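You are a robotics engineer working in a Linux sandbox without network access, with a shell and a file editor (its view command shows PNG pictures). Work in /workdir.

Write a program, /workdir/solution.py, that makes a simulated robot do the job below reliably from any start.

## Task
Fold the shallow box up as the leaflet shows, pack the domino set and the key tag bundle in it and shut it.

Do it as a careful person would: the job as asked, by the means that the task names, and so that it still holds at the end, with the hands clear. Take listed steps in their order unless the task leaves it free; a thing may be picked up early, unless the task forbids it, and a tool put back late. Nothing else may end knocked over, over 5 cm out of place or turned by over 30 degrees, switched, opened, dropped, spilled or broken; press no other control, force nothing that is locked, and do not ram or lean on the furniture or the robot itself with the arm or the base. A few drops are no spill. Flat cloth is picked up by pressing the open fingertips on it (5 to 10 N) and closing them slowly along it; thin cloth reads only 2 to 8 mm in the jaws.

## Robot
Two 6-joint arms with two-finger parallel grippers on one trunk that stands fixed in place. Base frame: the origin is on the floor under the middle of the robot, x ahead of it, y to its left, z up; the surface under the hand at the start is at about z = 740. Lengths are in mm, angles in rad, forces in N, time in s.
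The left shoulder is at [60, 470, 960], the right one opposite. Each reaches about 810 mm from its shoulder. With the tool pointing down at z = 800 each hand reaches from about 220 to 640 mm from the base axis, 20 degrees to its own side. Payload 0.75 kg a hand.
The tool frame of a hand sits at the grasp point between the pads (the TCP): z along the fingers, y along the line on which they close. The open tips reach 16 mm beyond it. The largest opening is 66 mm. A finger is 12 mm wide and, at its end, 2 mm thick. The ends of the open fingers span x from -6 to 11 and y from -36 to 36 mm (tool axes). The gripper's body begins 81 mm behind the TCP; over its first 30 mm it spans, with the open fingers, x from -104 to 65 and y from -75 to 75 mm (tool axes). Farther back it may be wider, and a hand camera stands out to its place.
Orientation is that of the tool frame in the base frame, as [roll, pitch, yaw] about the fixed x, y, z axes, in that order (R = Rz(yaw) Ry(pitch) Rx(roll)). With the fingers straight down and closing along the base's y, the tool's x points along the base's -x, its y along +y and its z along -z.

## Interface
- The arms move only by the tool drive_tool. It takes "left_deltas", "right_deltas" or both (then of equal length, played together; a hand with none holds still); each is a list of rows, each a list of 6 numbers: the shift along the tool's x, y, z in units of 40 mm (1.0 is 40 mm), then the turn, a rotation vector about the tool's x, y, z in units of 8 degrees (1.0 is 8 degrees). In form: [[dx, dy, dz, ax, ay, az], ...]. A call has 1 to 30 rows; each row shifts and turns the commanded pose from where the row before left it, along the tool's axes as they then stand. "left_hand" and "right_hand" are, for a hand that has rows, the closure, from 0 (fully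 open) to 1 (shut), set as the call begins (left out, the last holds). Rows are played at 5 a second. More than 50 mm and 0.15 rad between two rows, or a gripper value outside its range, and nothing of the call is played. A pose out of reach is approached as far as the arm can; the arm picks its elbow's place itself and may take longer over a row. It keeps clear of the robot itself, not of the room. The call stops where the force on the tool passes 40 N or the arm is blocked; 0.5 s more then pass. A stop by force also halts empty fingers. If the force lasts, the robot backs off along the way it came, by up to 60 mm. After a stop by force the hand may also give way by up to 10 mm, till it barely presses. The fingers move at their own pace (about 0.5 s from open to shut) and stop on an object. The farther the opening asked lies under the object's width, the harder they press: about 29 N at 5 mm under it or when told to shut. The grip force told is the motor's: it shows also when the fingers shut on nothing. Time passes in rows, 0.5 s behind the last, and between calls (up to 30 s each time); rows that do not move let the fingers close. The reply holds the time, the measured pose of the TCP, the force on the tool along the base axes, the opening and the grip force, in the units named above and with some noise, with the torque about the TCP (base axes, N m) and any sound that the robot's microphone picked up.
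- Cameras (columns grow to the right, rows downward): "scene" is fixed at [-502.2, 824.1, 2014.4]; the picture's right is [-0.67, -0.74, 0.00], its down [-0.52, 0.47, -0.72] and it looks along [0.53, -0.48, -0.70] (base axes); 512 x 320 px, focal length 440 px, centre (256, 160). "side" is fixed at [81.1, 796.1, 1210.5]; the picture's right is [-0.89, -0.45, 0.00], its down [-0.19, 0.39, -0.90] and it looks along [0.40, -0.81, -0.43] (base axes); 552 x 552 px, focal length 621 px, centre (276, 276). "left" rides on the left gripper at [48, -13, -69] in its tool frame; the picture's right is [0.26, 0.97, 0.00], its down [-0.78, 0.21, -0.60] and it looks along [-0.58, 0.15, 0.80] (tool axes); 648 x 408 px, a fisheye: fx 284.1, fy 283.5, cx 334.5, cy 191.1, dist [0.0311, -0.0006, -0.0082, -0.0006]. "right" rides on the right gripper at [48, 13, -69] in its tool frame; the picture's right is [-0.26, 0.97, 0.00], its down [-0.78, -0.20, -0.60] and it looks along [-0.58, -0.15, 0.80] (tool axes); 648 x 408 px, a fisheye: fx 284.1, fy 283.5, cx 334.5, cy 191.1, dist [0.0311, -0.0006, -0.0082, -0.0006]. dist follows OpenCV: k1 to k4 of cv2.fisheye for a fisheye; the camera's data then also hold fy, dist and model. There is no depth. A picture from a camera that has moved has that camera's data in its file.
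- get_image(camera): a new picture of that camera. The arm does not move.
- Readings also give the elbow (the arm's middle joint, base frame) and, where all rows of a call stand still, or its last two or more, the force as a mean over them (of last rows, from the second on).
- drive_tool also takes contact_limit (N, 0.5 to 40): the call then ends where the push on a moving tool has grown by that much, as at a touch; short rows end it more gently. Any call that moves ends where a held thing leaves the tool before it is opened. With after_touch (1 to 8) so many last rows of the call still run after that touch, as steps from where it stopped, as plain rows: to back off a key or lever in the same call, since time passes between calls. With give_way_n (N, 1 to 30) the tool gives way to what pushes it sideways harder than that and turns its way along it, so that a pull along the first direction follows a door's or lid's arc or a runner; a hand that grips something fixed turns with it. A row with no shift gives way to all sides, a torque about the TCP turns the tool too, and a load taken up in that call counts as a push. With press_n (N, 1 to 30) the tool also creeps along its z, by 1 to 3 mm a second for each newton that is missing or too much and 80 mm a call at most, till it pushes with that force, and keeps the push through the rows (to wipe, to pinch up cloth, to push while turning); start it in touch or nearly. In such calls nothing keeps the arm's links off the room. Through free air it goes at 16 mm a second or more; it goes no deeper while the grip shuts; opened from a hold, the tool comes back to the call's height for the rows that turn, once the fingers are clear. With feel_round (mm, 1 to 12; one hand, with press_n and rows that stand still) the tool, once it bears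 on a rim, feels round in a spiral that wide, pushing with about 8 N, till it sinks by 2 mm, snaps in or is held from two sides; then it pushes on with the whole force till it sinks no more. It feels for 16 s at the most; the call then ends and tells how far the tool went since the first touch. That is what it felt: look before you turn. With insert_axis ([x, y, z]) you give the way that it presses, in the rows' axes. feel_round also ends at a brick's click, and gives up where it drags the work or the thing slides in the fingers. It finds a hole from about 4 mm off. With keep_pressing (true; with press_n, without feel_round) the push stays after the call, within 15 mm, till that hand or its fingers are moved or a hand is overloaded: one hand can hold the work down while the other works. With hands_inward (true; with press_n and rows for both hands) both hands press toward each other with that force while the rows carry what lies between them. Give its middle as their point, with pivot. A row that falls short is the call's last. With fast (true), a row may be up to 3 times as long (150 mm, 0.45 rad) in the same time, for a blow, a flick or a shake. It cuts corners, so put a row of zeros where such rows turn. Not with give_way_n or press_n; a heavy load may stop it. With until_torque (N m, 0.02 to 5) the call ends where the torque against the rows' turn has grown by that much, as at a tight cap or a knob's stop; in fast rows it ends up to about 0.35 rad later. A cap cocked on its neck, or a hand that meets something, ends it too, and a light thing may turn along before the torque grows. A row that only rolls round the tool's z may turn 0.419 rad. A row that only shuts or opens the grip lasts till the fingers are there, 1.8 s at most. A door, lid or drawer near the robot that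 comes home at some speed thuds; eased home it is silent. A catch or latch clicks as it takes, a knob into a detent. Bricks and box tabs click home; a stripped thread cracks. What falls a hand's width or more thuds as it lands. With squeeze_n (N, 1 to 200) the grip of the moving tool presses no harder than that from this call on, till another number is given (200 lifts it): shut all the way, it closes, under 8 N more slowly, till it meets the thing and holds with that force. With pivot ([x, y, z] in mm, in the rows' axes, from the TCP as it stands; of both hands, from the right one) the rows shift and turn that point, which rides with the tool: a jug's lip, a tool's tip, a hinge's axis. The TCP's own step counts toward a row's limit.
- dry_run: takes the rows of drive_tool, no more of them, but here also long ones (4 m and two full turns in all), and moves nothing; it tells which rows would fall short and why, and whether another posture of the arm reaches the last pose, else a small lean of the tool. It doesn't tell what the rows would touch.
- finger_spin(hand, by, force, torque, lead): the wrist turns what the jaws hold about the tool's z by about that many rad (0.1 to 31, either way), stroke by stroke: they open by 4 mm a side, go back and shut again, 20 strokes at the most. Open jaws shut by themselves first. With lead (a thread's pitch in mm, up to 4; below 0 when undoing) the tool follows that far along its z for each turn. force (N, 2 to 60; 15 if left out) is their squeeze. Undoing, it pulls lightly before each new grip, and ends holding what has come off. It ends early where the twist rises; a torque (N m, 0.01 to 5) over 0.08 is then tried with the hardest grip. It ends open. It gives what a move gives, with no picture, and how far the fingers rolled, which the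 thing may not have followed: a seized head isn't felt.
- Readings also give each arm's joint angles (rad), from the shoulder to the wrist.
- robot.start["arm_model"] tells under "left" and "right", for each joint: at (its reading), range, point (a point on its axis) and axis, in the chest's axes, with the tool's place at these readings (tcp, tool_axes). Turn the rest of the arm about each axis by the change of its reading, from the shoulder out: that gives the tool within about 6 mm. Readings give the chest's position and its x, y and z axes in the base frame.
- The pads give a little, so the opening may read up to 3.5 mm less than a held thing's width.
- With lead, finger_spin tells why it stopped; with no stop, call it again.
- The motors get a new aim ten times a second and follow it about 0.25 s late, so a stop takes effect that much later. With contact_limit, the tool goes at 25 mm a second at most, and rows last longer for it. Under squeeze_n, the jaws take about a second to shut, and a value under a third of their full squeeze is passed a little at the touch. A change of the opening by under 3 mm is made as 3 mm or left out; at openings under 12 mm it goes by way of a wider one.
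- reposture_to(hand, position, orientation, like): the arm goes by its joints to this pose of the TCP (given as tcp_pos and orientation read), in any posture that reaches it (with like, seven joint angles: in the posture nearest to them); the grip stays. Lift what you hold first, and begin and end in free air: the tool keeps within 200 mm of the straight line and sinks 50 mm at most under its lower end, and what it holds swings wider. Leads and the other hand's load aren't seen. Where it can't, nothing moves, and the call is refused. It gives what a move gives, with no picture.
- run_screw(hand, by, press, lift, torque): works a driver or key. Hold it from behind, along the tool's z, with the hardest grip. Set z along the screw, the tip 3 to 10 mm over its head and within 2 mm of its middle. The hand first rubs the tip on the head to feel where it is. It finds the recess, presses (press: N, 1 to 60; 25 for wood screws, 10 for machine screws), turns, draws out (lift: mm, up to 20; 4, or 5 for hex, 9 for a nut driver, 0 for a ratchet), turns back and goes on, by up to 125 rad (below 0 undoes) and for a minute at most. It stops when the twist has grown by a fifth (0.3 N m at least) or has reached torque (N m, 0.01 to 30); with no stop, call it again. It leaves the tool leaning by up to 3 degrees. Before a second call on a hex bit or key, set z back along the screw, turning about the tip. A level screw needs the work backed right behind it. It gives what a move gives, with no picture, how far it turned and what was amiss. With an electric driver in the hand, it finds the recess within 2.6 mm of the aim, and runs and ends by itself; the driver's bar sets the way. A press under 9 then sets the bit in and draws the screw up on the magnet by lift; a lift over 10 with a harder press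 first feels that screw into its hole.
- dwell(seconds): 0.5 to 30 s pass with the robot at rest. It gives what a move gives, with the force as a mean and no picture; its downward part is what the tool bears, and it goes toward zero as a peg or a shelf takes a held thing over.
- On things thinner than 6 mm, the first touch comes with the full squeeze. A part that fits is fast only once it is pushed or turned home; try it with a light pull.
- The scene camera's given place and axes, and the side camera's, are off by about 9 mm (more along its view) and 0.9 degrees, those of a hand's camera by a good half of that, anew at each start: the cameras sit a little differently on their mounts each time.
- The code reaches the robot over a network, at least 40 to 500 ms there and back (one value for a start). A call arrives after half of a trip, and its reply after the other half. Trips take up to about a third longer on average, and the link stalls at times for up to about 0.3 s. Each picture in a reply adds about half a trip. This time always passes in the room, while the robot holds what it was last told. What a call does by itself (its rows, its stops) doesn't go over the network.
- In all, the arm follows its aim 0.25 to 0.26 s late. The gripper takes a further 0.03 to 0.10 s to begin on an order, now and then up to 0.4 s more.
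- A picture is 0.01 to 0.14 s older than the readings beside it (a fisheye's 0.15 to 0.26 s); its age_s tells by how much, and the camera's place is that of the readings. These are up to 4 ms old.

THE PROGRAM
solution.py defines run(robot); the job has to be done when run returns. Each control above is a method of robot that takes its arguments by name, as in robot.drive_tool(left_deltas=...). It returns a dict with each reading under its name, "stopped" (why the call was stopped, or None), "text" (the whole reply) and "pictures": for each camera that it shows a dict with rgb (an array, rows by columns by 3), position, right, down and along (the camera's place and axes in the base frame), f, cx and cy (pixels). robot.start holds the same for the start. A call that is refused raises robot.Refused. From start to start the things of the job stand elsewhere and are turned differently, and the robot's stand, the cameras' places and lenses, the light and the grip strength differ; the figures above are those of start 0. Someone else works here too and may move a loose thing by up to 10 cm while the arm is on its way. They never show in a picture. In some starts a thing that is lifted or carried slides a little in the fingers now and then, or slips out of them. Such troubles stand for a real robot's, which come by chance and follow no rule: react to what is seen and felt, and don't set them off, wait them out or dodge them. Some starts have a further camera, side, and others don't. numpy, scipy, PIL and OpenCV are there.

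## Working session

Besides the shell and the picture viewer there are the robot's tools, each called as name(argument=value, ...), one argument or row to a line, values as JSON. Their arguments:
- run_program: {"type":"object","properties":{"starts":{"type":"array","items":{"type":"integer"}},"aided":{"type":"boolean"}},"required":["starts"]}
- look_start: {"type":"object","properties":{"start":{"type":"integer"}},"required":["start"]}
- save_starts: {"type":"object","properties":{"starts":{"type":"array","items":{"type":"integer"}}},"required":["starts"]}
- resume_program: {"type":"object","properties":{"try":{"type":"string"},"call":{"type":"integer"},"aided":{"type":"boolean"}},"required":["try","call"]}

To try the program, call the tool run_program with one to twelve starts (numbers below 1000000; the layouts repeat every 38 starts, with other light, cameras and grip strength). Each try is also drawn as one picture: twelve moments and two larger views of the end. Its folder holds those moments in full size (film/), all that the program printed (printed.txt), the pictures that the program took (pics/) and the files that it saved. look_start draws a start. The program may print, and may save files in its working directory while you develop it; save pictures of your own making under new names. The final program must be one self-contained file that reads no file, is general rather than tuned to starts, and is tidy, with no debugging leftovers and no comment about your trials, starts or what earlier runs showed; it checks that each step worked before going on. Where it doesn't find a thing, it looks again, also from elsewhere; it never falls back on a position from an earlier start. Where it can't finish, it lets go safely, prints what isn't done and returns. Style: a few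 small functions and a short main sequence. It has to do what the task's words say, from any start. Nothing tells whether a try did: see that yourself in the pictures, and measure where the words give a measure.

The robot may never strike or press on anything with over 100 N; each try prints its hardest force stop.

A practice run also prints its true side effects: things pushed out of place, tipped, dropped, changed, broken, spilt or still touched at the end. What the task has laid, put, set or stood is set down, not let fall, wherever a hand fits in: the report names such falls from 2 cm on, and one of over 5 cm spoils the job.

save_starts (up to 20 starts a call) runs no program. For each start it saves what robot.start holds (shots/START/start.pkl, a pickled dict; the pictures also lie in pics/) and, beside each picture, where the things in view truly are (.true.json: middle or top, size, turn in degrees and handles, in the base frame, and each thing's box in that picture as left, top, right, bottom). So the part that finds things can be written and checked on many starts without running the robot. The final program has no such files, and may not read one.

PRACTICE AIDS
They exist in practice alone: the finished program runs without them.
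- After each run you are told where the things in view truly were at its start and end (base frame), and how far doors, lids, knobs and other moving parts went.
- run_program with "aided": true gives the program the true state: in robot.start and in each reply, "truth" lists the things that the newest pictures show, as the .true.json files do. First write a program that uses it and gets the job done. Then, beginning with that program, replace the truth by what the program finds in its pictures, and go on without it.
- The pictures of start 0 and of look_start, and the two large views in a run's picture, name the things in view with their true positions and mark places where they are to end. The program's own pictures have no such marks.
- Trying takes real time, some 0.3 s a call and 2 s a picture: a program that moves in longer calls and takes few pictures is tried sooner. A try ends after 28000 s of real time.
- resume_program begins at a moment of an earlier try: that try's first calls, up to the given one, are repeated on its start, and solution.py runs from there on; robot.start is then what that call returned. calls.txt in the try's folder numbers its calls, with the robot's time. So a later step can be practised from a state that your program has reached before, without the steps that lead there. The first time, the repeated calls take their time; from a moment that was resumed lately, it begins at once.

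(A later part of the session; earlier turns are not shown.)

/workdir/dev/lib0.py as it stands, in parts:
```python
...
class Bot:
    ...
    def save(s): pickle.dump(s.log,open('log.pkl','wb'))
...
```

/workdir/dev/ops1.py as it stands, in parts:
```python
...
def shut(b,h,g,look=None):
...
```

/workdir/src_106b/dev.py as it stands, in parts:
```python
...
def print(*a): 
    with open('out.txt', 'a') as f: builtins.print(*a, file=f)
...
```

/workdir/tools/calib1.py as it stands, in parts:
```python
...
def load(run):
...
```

View /workdir/runs/107_start3312/film.png

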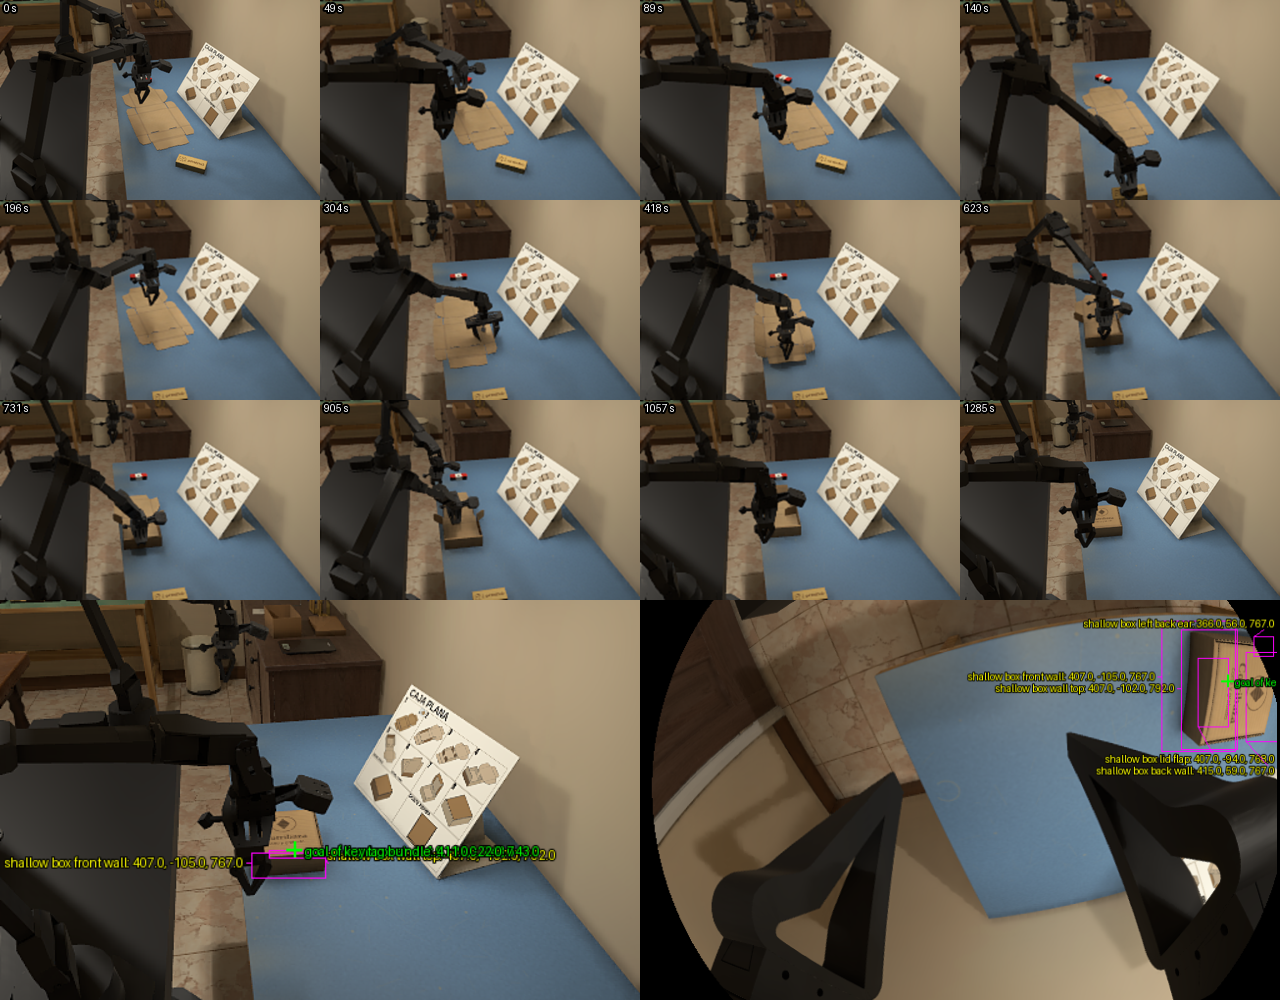

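```bash
cd /workdir; cp solution.py dev/solution_107.py; ls v | head -80; ls runs/107_start3312 runs/107_start3312/film; cat runs/107_start3312/printed.txt | head
```

```text
058_start12.png
058_start30.png
M0.pkl
M18.pkl
M25.pkl
a.png
b.png
cal.pkl
cal3.pkl
cal4.pkl
left0.png
left20.png
scene0.png
runs/107_start3312:
calls.txt
film
film.png
pics
printed.txt
solution.py

runs/107_start3312/film:
00_0s.png
01_49s.png
02_89s.png
03_140s.png
04_196s.png
05_304s.png
06_418s.png
07_623s.png
08_731s.png
09_905s.png
10_1057s.png
11_1285s.png
lay_ready: the domino set is not between the fingers
pack: the domino set has slipped out of the hand
The box is folded, packed and shut.
```

```bash
cd /workdir; python - <<'E'
from PIL import Image
import glob
ims=[]
for d in sorted(glob.glob('runs/107_start*')):
    ps=sorted(glob.glob(d+'/pics/*.png'))
    ims.append(Image.open(ps[-1]).convert('RGB').resize((432,272)))
W=Image.new('RGB',(432*3,272*4))
for i,im in enumerate(ims): W.paste(im,((i%3)*432,(i//3)*272))
W.save('v/a.png')
E
ls pics dev shots | head -60; ls runs | head -5; grep -rn -i "leaflet" tools/*.py dev/*.py -l | head
```

```text
dev:
cam.py
e1.py
e10.py
e11.py
e12.py
e13.py
e14.py
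e15.py
e16.py
e17.py
e18.py
e19.py
e2.py
e20.py
e21.py
e22.py
e23.py
e24.py
e25.py
e26.py
e27.py
e28.py
e29.py
e3.py
e30.py
e31.py
e32.py
e33.py
e34.py
e35.py
e4.py
e5.py
e6.py
e7.py
e8.py
e9.py
exp_lock.py
exp_prise.py
kin.py
lib0.py
lib1.py
lib2.py
ops1.py
solution_107.py

pics:

shots:
0
1
10
11
12
13
14
15
16
17
18
003_start0
004_start0
005_start0
006_start0
006_start3
tools/offline.py
dev/lib2.py
```

View /workdir/v/a.png

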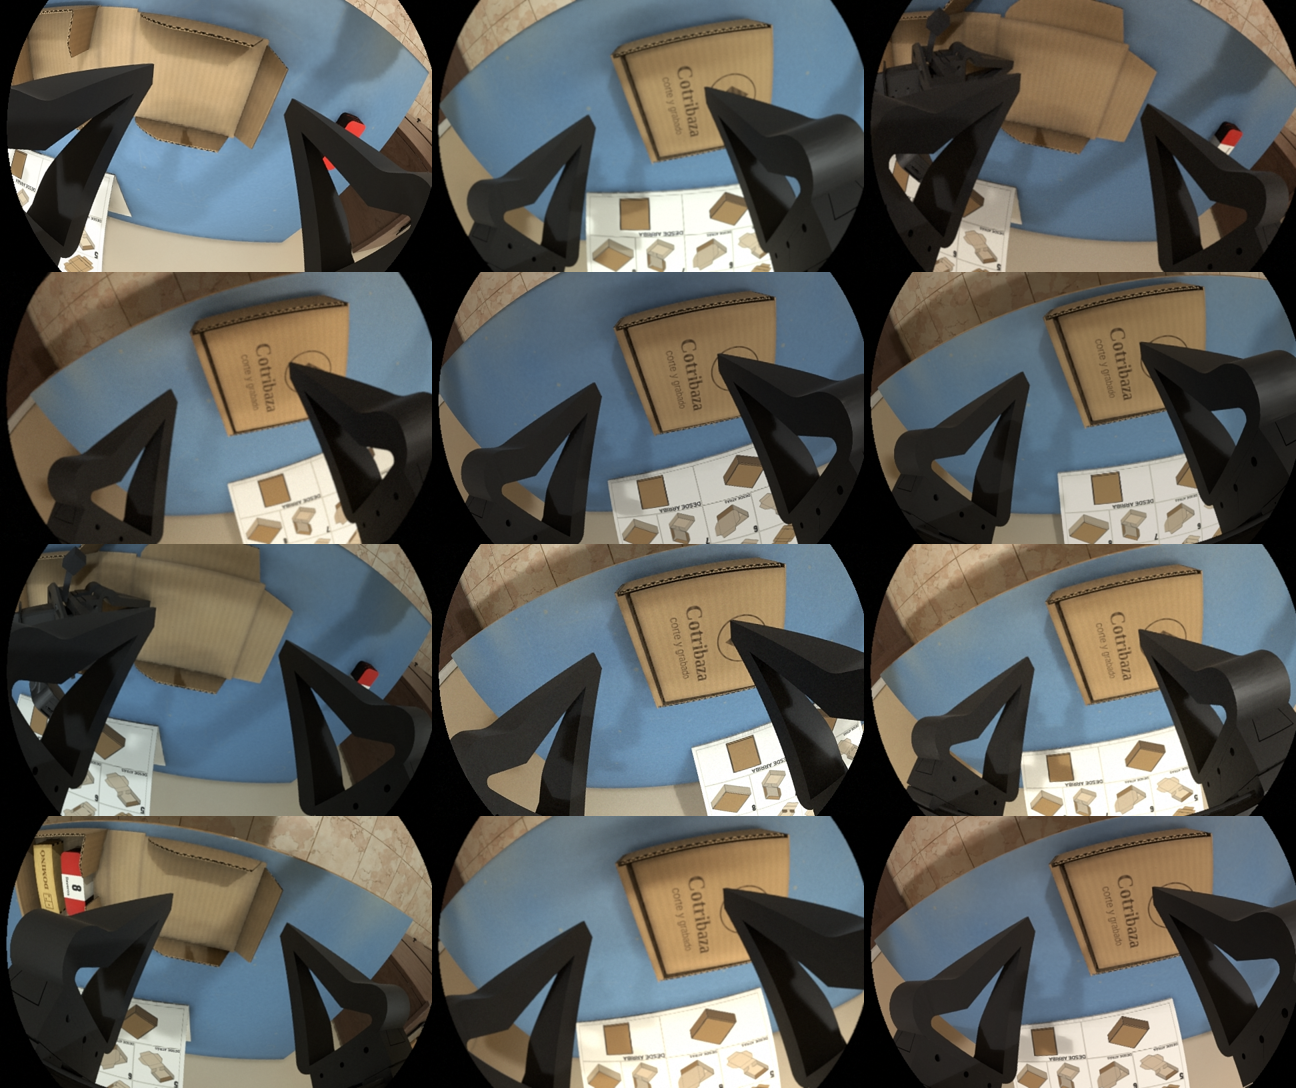

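```bash
cd /workdir; for d in runs/107_start*; do echo $d $(ls $d/pics/*.png | wc -l) $(ls $d/pics/*.png | xargs -n1 basename | sort -n | tail -2) $(tail -1 $d/calls.txt | cut -c1-60); done; python - <<'E'
from PIL import Image
import glob
W=Image.new('RGB',(1280,800))
for i,s in enumerate((3003,3209,3621,3930)):
    im=Image.open(f'runs/107_start{s}/film.png').convert('RGB')
    W.paste(im.crop((0,600,1280,1000)).resize((640,200*2//2*1)).resize((640,200)),((i%2)*640,(i//2)*400))
    f=Image.open(sorted(glob.glob(f'runs/107_start{s}/film/*.png'))[-1]).convert('RGB')
    W.paste(f.resize((320,200)),((i%2)*640,(i//2)*400+200))
W.save('v/b.png')
E
```

```text
runs/107_start3003 88 1122_left.png 1164_right.png 1099 1587.3 s reposture_to
runs/107_start3106 80 949_left.png 992_right.png 929 1382.0 s reposture_to
runs/107_start3209 88 1229_left.png 1271_right.png 1205 1634.0 s reposture_to
runs/107_start3312 80 942_left.png 984_right.png 923 1285.3 s reposture_to
runs/107_start3415 76 860_left.png 903_right.png 843 1173.3 s reposture_to
runs/107_start3518 75 904_left.png 948_right.png 884 1347.2 s reposture_to
runs/107_start3621 87 1187_left.png 1230_right.png 1162 1799.9 s reposture_to
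runs/107_start3724 79 940_left.png 982_right.png 920 1330.6 s reposture_to
runs/107_start3827 75 875_left.png 918_right.png 855 1305.5 s reposture_to
runs/107_start3930 77 960_left.png 1001_right.png 939 1309.9 s reposture_to
runs/107_start4033 76 861_left.png 905_right.png 845 1152.5 s reposture_to
runs/107_start4136 76 904_left.png 946_right.png 882 1569.0 s reposture_to
```

View /workdir/v/b.png

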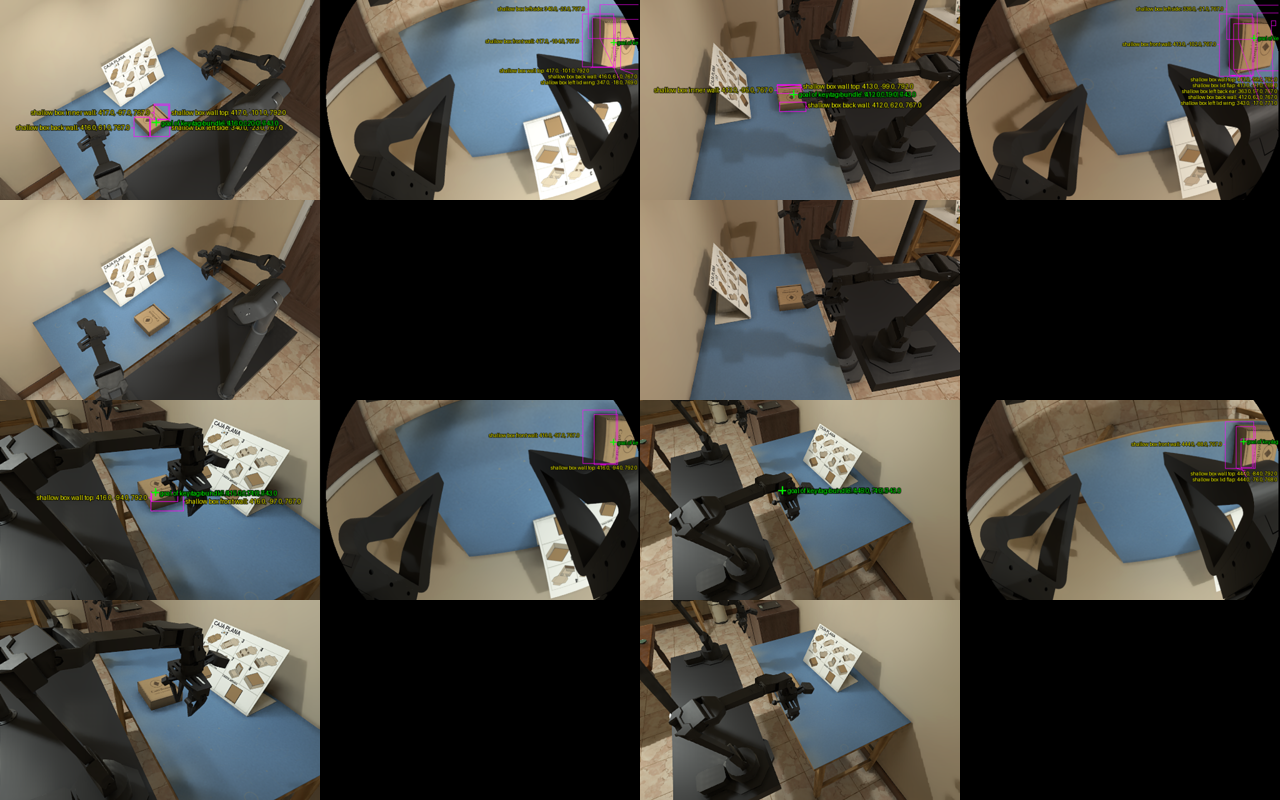

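```bash
cd /workdir; ls runs | head -12; for d in runs/001* runs/002* runs/003* runs/004*; do echo $d; ls $d $d/pics 2>/dev/null| head -30 | tr '\n' ' '; echo; done
```

```text
003_start0
004_start0
005_start0
006_start0
006_start3
007_start0
008_start0
009_start0
010_start0
011_start0
012_start0
013_start0
runs/001*

runs/002*

runs/003_start0
runs/003_start0: calls.txt film.png printed.txt solution.py 
runs/004_start0
runs/004_start0: calls.txt film.png printed.txt solution.py 
```

```bash
cd /workdir; cat runs/107_start3106/pics/992_right.json; ls shots/0 shots/0/pics 2>/dev/null; ls start0/pics; python - <<'E'
from PIL import Image
import glob,os
ps=sorted(glob.glob('runs/107_start3827/pics/*.png'),key=lambda p:int(os.path.basename(p).split('_')[0]))[:24]
W=Image.new('RGB',(324*4,204*6))
for i,p in enumerate(ps): W.paste(Image.open(p).convert('RGB').resize((324,204)),((i%4)*324,(i//4)*204))
W.save('v/a.png'); print([os.path.basename(p) for p in ps])
E
```

```text
{"position": [307.3, -57.2, 964.3], "right": [0.2763, 0.9585, -0.0702], "down": [0.7645, -0.1749, 0.6205], "along": [0.5825, -0.2251, -0.7811], "f": 284.1, "cx": 334.5, "cy": 191.1, "fy": 283.5, "dist": [0.0311, -0.0006, -0.0082, -0.0006], "model": "fisheye", "age_s": 0.218}shots/0:
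pics
start.pkl

shots/0/pics:
000_left.json
000_left.png
000_left.true.json
000_right.json
000_right.png
000_right.true.json
000_scene.json
000_scene.png
000_scene.true.json
000_side.json
000_side.png
000_side.true.json
000_left.json
000_left.png
000_right.json
000_right.png
000_scene.json
000_scene.png
000_side.json
000_side.png
['000_scene.png', '000_left.png', '000_right.png', '000_side.png', '008_right.png', '013_right.png', '017_right.png', '020_right.png', '024_right.png', '028_right.png', '031_right.png', '035_right.png', '039_right.png', '043_right.png', '046_left.png', '050_left.png', '053_left.png', '057_left.png', '061_left.png', '064_left.png', '068_left.png', '072_left.png', '075_left.png', '080_left.png']
```

View /workdir/v/a.png

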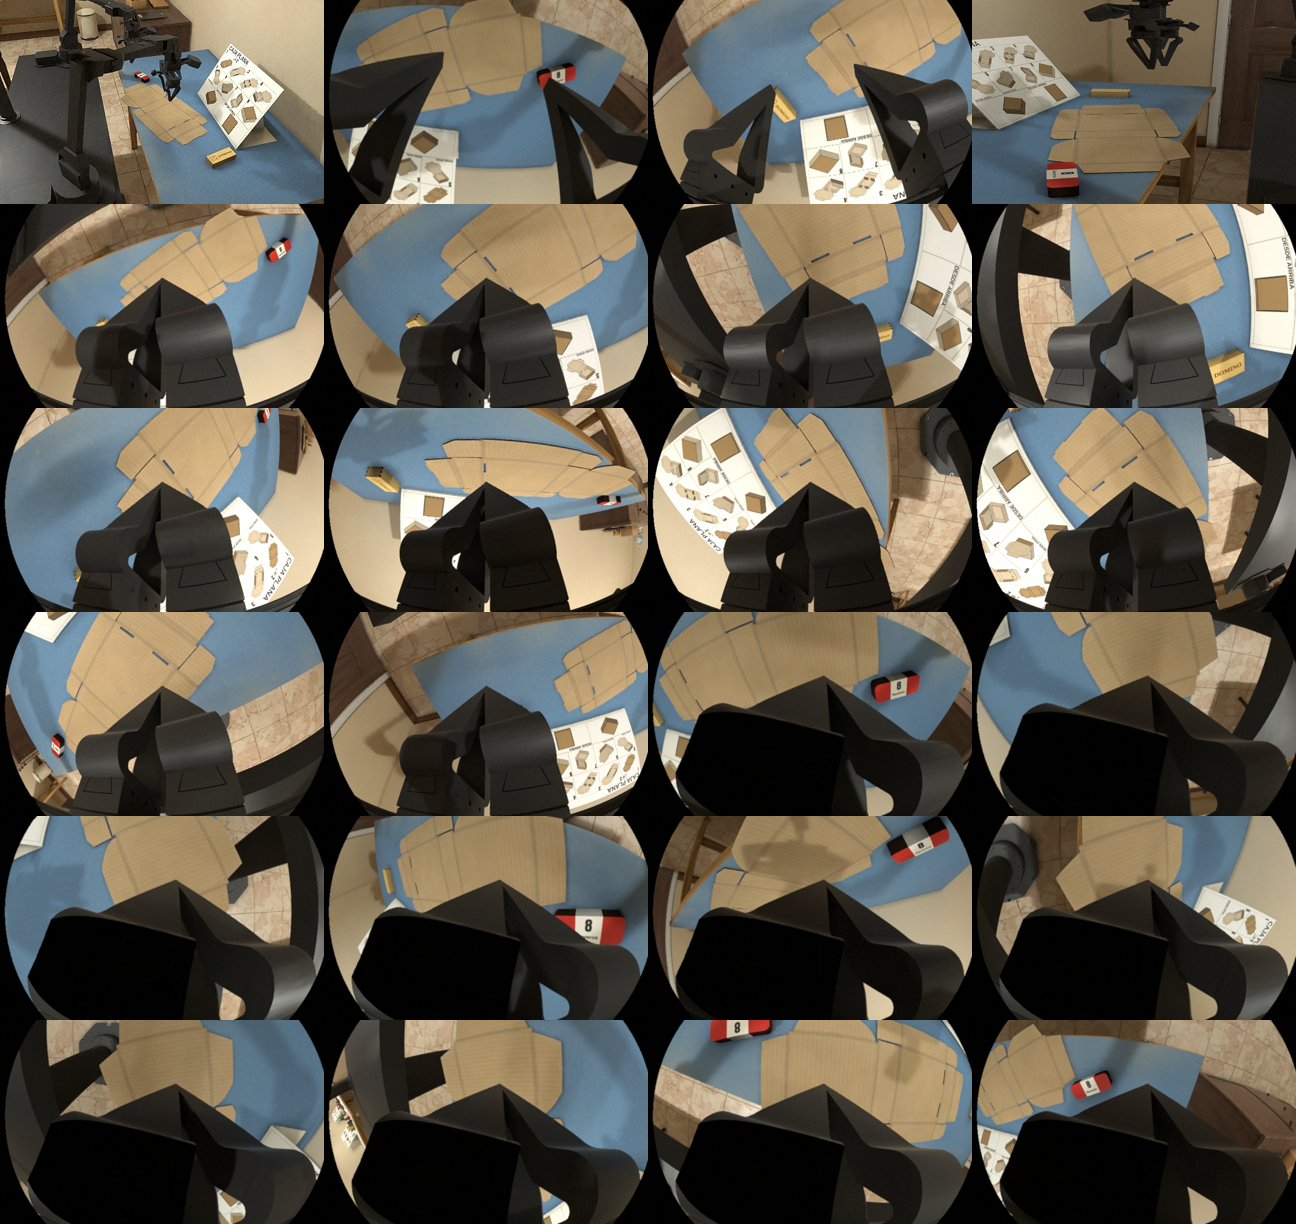

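```bash
cd /workdir; cat > /tmp/leaf.py <<'E'
import glob,os,json,numpy as np,cv2
best=[]
for d in glob.glob('runs/107_start*'):
    for p in glob.glob(d+'/pics/0[0-8]*_*t.png'):
        im=cv2.imread(p); m=(im.min(2)>175)&(im.max(2).astype(int)-im.min(2)<45)
        best.append((m.sum(),p))
best.sort(reverse=True)
outs=[]
for n,p in best[:6]:
    im=cv2.imread(p); c=json.load(open(p[:-4]+'.json'))
    A=np.array([c['right'],c['down'],c['along']])
    m=(im.min(2)>175)&(im.max(2).astype(int)-im.min(2)<45)
    ys,xs=np.nonzero(m)
    K=np.array([[c['f'],0,c['cx']],[0,c['fy'],c['cy']],[0,0,1]])
    u=cv2.fisheye.undistortPoints(np.float32([[[xs.mean(),ys.mean()]]]),K,np.array(c['dist']))[0,0]
    dirw=np.r_[u,1]@A; dirw/=np.linalg.norm(dirw)
    eye=np.array(c['position']); nrm=np.array([-0.75,0,0.66]); P0=np.array([680,0,800.])
    C=eye+dirw*((P0-eye)@nrm)/(dirw@nrm)
    r=np.array([0,-1,0.]); dn=np.cross(r,nrm); dn*=-np.sign(dn[2])
    g=np.mgrid[-230:230:0.75,-240:240:0.75]
    P=C+g[0][...,None]*dn+g[1][...,None]*r
    x,y,z=np.moveaxis((P-eye)@A.T,-1,0); rr=np.hypot(x,y); a=np.arctan2(rr,z)
    s=a*np.polyval([*c['dist'][::-1],1],a*a)/rr
    outs.append(cv2.remap(im,np.float32(c['f']*x*s+c['cx']),np.float32(c['fy']*y*s+c['cy']),cv2.INTER_CUBIC)); print(p)
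cv2.imwrite('v/a.png',np.vstack([np.hstack(outs[:3]),np.hstack(outs[3:6])]))
E
python /tmp/leaf.py
```

```text
runs/107_start3827/pics/035_right.png
runs/107_start3827/pics/031_right.png
runs/107_start3106/pics/035_right.png
runs/107_start3415/pics/000_left.png
runs/107_start3209/pics/031_right.png
runs/107_start3312/pics/035_right.png
```

View /workdir/v/a.png

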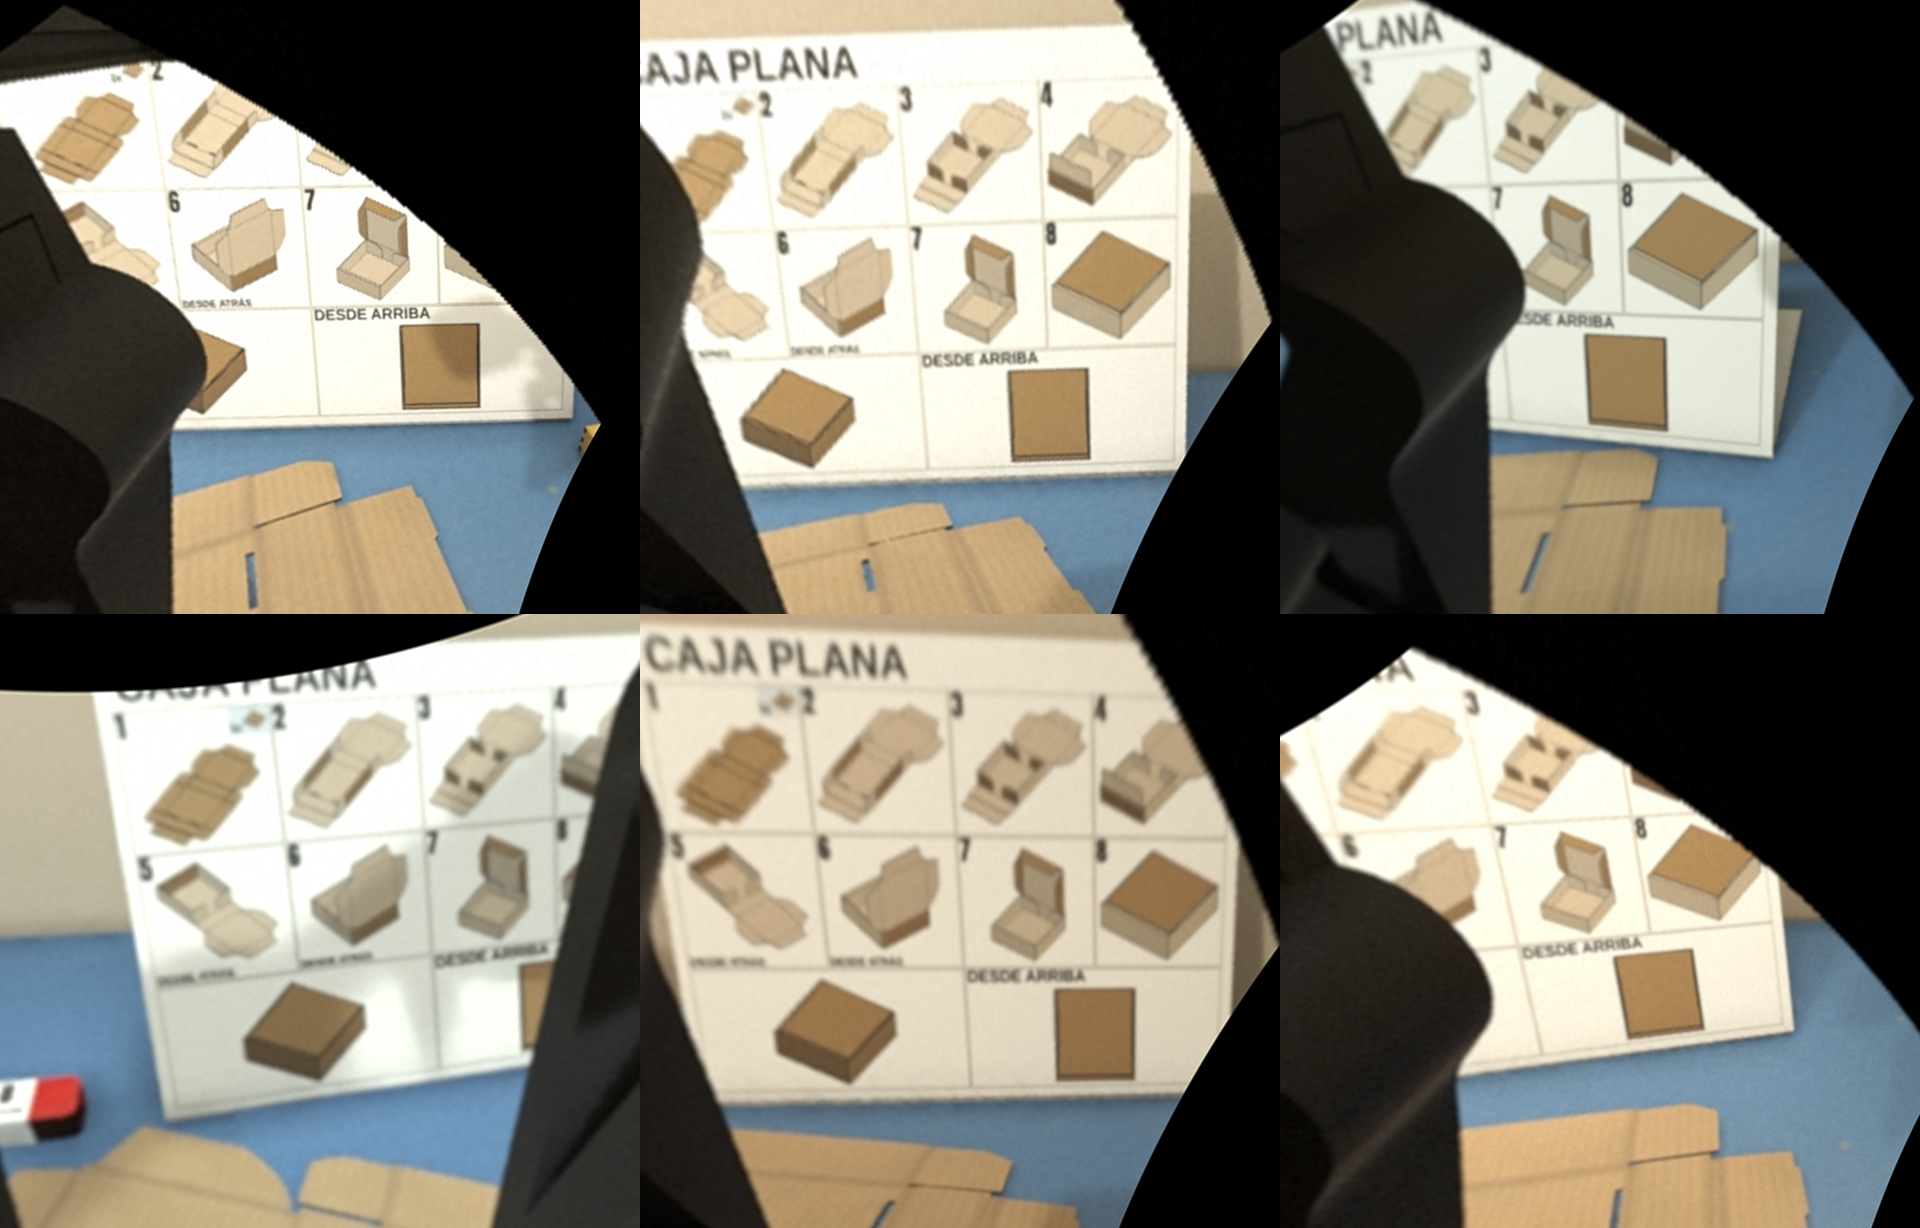

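```bash
cd /workdir
cat src/dev.py; cat tools/ed.py; ls tools; grep -h "== 9 \|== 10 " -A1 runs/106_start204[0-5]/out.txt | cut -c1-230
```

```text
# ================================================================ DEV HARNESS (not in the final program)
import os, pickle, time, traceback
np.set_printoptions(suppress=True, linewidth=220, formatter={'float': lambda v: f'{v:.1f}'.rstrip('0').rstrip('.')})
I = lambda v: str(np.round(v).astype(int).tolist()).replace(' ', '')
AB = lambda n: ''.join(w[0] for w in n.split()[2:]).upper() if n != 'shallow box lid' else 'lid'
import builtins
def print(*a): 
    with open('out.txt', 'a') as f: builtins.print(*a, file=f)
class Spy:
    def __init__(s, robot): s.r = robot; s.start = robot.start; s.Refused = robot.Refused; s.log = []; s.n = 0; s.truth = robot.start.get('truth'); s.rig = None
    def __getattr__(s, name):
        def f(**k):
            s.n += 1
            try: r = getattr(s.r, name)(**k)
            except s.r.Refused as e: print(s.n, 'REFUSED', name, str(e)[:150]); s.n -= 1; raise
            e = dict(n=s.n, f=name, r={a: b for a, b in r.items() if a not in ('arm_model', 'pictures')})
            if name == 'get_image':
                e['pic'] = r['pictures'][k['camera']]; e['cam'] = k['camera']; s.truth = r.get('truth')
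            else:
                if r['stopped']: print(s.n, 'STOP', r['stopped'][8:70])
                for l in r['text'].split('\n'):
                    if 'out of reach' in l: print(s.n, 'SHORT', l[:5], l[-70:])
                    if l.startswith('heard'): print(s.n, l)
            if s.rig: e['arms'] = {a.name: dict(goal=a.goal, at=a.at, push=a.push, errors=a.errors, side=a.side, sent=a.sent, slack=a.slack, aim=a.aim) for a in s.rig.arms}
            if STATE.get('box'): e['box'] = (STATE['box'].pose.copy(), dict(STATE['box'].angles))
            s.log.append(e); return r
        return f
STATE = {}
def truth_text(short=False):
    spy = STATE['spy']; T = spy.truth
    if not T: return ''
    m = spy.rig.mirror[1]; b = [t for t in T if t['name'] == 'shallow box']; out = ''
    if b and STATE.get('box'):
        p = vec(b[0]['centre'][0], b[0]['centre'][1] * m, b[0]['yaw'] if m > 0 else 180 - b[0]['yaw']); d = STATE['box'].pose - p; d[2] = (d[2] + 180) % 360 - 180
        out = f"d{d - STATE.setdefault('bias', d)}" if not short else ''
    seen = STATE.setdefault('seen', {}); new = {AB(t['name']): round(t['now']) for t in T if 'now' in t}
    new = {k: v for k, v in sorted(new.items()) if abs(v - seen.get(k, 0)) > 1.5}; seen.update(new)
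    return out + ' ' + ' '.join(f'{k}{v}' for k, v in new.items())
def trace(t):
    with open('out.txt', 'a') as f: f.write(t + ' ')
def dbg(tag, *arms, cam=None):
    spy = STATE.get('spy')
    if not spy: return
    spy.get_image(camera=cam or ('side' if 'side' in spy.start0['pictures'] else 'scene')); spy.log[-1]['tag'] = tag; box = STATE.get('box') or Box()
    print(spy.n, tag, *[f"{a.name[0]}{I(box.local(a.where()))} e{I(box.local(a.where()) - box.local(a.goal[0] + a.goal[1] @ a.at))} F{I(a.force @ box.axes)} w{a.width:.0f}" for a in arms], truth_text(True))
SN = lambda n: n if isinstance(n, str) else ''.join(w[0] for w in n[0].split()) + '+-'[n[1] < 0]
_locate, _calibrate = locate, calibrate
def locate(arm, box):
    STATE['box'] = box; expect = box.expected
    try: _locate(arm, box)
    finally:
        if 'spy' in STATE and (expect or np.abs(box.pose - STATE.get('last', 0)).max() > 2): STATE['last'] = box.pose.copy(); print(STATE['spy'].n, 'at', box.pose, *[f'{SN(n)}={box.angles[n]:.0f}' for n in expect], '|', truth_text())
def calibrate(rig, box, matches):
    e = _calibrate(rig, box, matches); STATE['box'] = box
    print('cal', len(matches), 'of', len(rig.views) - 2, 'miss', round(np.median(e), 2), round(e.max(), 2), box.pose, rig.front.errors[:6], rig.back.errors[:6]); return e
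def save_state(i, rig, box, spy):
    arms = [{k: v for k, v in a.__dict__.items() if k != 'rig'} for a in rig.arms]
    views = [(v.arm.side, v.joints, v.lens) for v in rig.views] if i <= 1 else []
    rest = {k: v for k, v in rig.__dict__.items() if k not in ('robot', 'front', 'back', 'arms', 'views', 'things')}
    pickle.dump(dict(i=i, arms=arms, views=views, rig=rest, things={k: (*v.pose, v.height - TABLE) for k, v in rig.things.items()}, box=box.__dict__, bias=STATE.get('bias', 0), start0=spy.start0), open(f'state{spy.n}.pkl', 'wb'))
def load_state(d, n, spy):
    S = pickle.load(open(f'/workdir/runs/{d}/state{n}.pkl', 'rb')); spy.start = spy.start0 = S['start0']; spy.n = n; rig = Rig(spy); rig.__dict__.update(S['rig'])
    for a, v in zip(rig.arms, S['arms']): a.__dict__.update(v)
    rig.views = [View(rig.arms[int(s > 0)], j, l) for s, j, l in S['views']]; rig.things = {k: Frame(*v) for k, v in S['things'].items()}
    box = STATE['box'] = Box(); box.__dict__.update(S['box']); STATE['bias'] = S['bias']; return S['i'], rig, box
def which(prefix, now):
    if not isinstance(prefix, str): return prefix
    import glob; best = []
    for f in glob.glob(f'/workdir/runs/{prefix}_start*/state*.pkl'):
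        r = pickle.load(open(f, 'rb'))['rig']['reading']
        best.append((sum(abs(np.subtract(r[k], now[k])).sum() for k in ('left_joint angles', 'right_joint angles')) + abs(r['t'] - now['t']) / 300, f.split('/')[-2], int(f.split('state')[-1][:-4])))
    print('resume', min(best)); return min(best)[1:]
def run(robot):
    spy = STATE['spy'] = Spy(robot); spy.start0 = robot.start; first, box = 0, None
    if DEV.get('resume'): first, rig, box = load_state(*which(DEV['resume'], robot.start), spy)
    else: rig = Rig(spy)
    spy.rig = rig; t0 = time.time()
    try:
        if box is None: box = attempt(rig, survey, tries=2); print('edge', rig.edge, 'flip', rig.mirror[1]); truth_text()
        if DEV.get('exp'): experiment(rig, box); return
        for i, (_, step, *a) in list(enumerate(STEPS))[first:]:
            save_state(i, rig, box, spy)
            if i == DEV.get('stop'): break
            if i in DEV.get('skip', ()): continue
            print('==', i, step.__name__, *map(SN, [x if not isinstance(x, int) else str(x) for x in a]), spy.n); attempt(rig, step, box, *a, tries=DEV.get('tries', 3))
        else: rest(*rig.arms); print('ALL DONE')
    except Failed as e: print('FAILED', spy.n, e); dbg('failed', *rig.arms) if STATE.get('box') else 0
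    except Exception: print(traceback.format_exc()[-700:])
    finally: pickle.dump(dict(log=spy.log, start=spy.start0, mirror=rig.mirror), open('log.pkl', 'wb')); print('real', round(time.time() - t0)); builtins.print(''.join(open('out.txt').readlines()[-3:])[-250:])
def sub(f,a,b):
    f='/workdir/src/'+f+'.py'; s=open(f).read(); assert s.count(a)==1,(f,a,s.count(a)); open(f,'w').write(s.replace(a,b))
def between(f,a,b,new):
    f='/workdir/src/'+f+'.py'; s=open(f).read(); i=s.index(a); j=s.index(b,i); open(f,'w').write(s[:i]+new+s[j:])
brief.sh
build.sh
calib1.py
calib2.py
calib3.py
calib4.py
colour.py
colour2.py
ed.py
extent.py
fitbody.py
fr.py
geom.py
lean.py
locks.sh
locs.py
ls_starts.py
nlib.py
offfind.py
offline.py
out.sh
peek.py
plot.py
prises.py
prises2.py
retries.sh
sag.py
sheet.py
span.py
templ.py
templ2.py
tips.py
tipzoom.py
topview.py
trace.py
== 9 roll_front 489
500 wall up r[-3,-59,85] e[-3,2,1] F[-2,-3,2] w26  FW90 IW35 LFE90 RFE90 WT8
--
== 10 lock_front 512
527 STOP in row 2 (right hand): the held thing left the tool; the comma
--
== 9 roll_front 396
407 wall up r[-2,-58,85] e[-2,3,1] F[-1,-3,1] w26  FW90 IW35 LFE90 WT8
--
== 10 lock_front 419
434 STOP in row 2 (right hand): the held thing left the tool; the comma
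--
== 9 roll_front 349
360 wall up r[-2,-60,85] e[-2,1,1] F[-2,-4,1] w26  FW90 IW36 LFE90 RFE90 WT9
--
== 10 lock_front 372
387 STOP in row 2 (right hand): the held thing left the tool; the comma
--
== 9 roll_front 509
520 wall up l[-1,-58,85] e[-1,3,2] F[-2,-4,1] w26  FW90 IW35 LFE90 RFE90 WT9
--
== 10 lock_front 532
545 STOP in row 3 (left hand): the held thing left the tool; the comman
--
== 9 roll_front 465
476 wall up r[-4,-57,86] e[-4,4,2] F[-3,-3,1] w26  FW90 IW34 WT8
--
== 10 lock_front 488
503 STOP in row 2 (right hand): the held thing left the tool; the comma
--
== 9 roll_front 533
544 wall up r[-3,-59,85] e[-3,2,1] F[-3,-4,1] w26  FW90 IW35 LFE90 RFE90 WT8
--
== 10 lock_front 556
571 STOP in row 2 (right hand): the held thing left the tool; the comma
```

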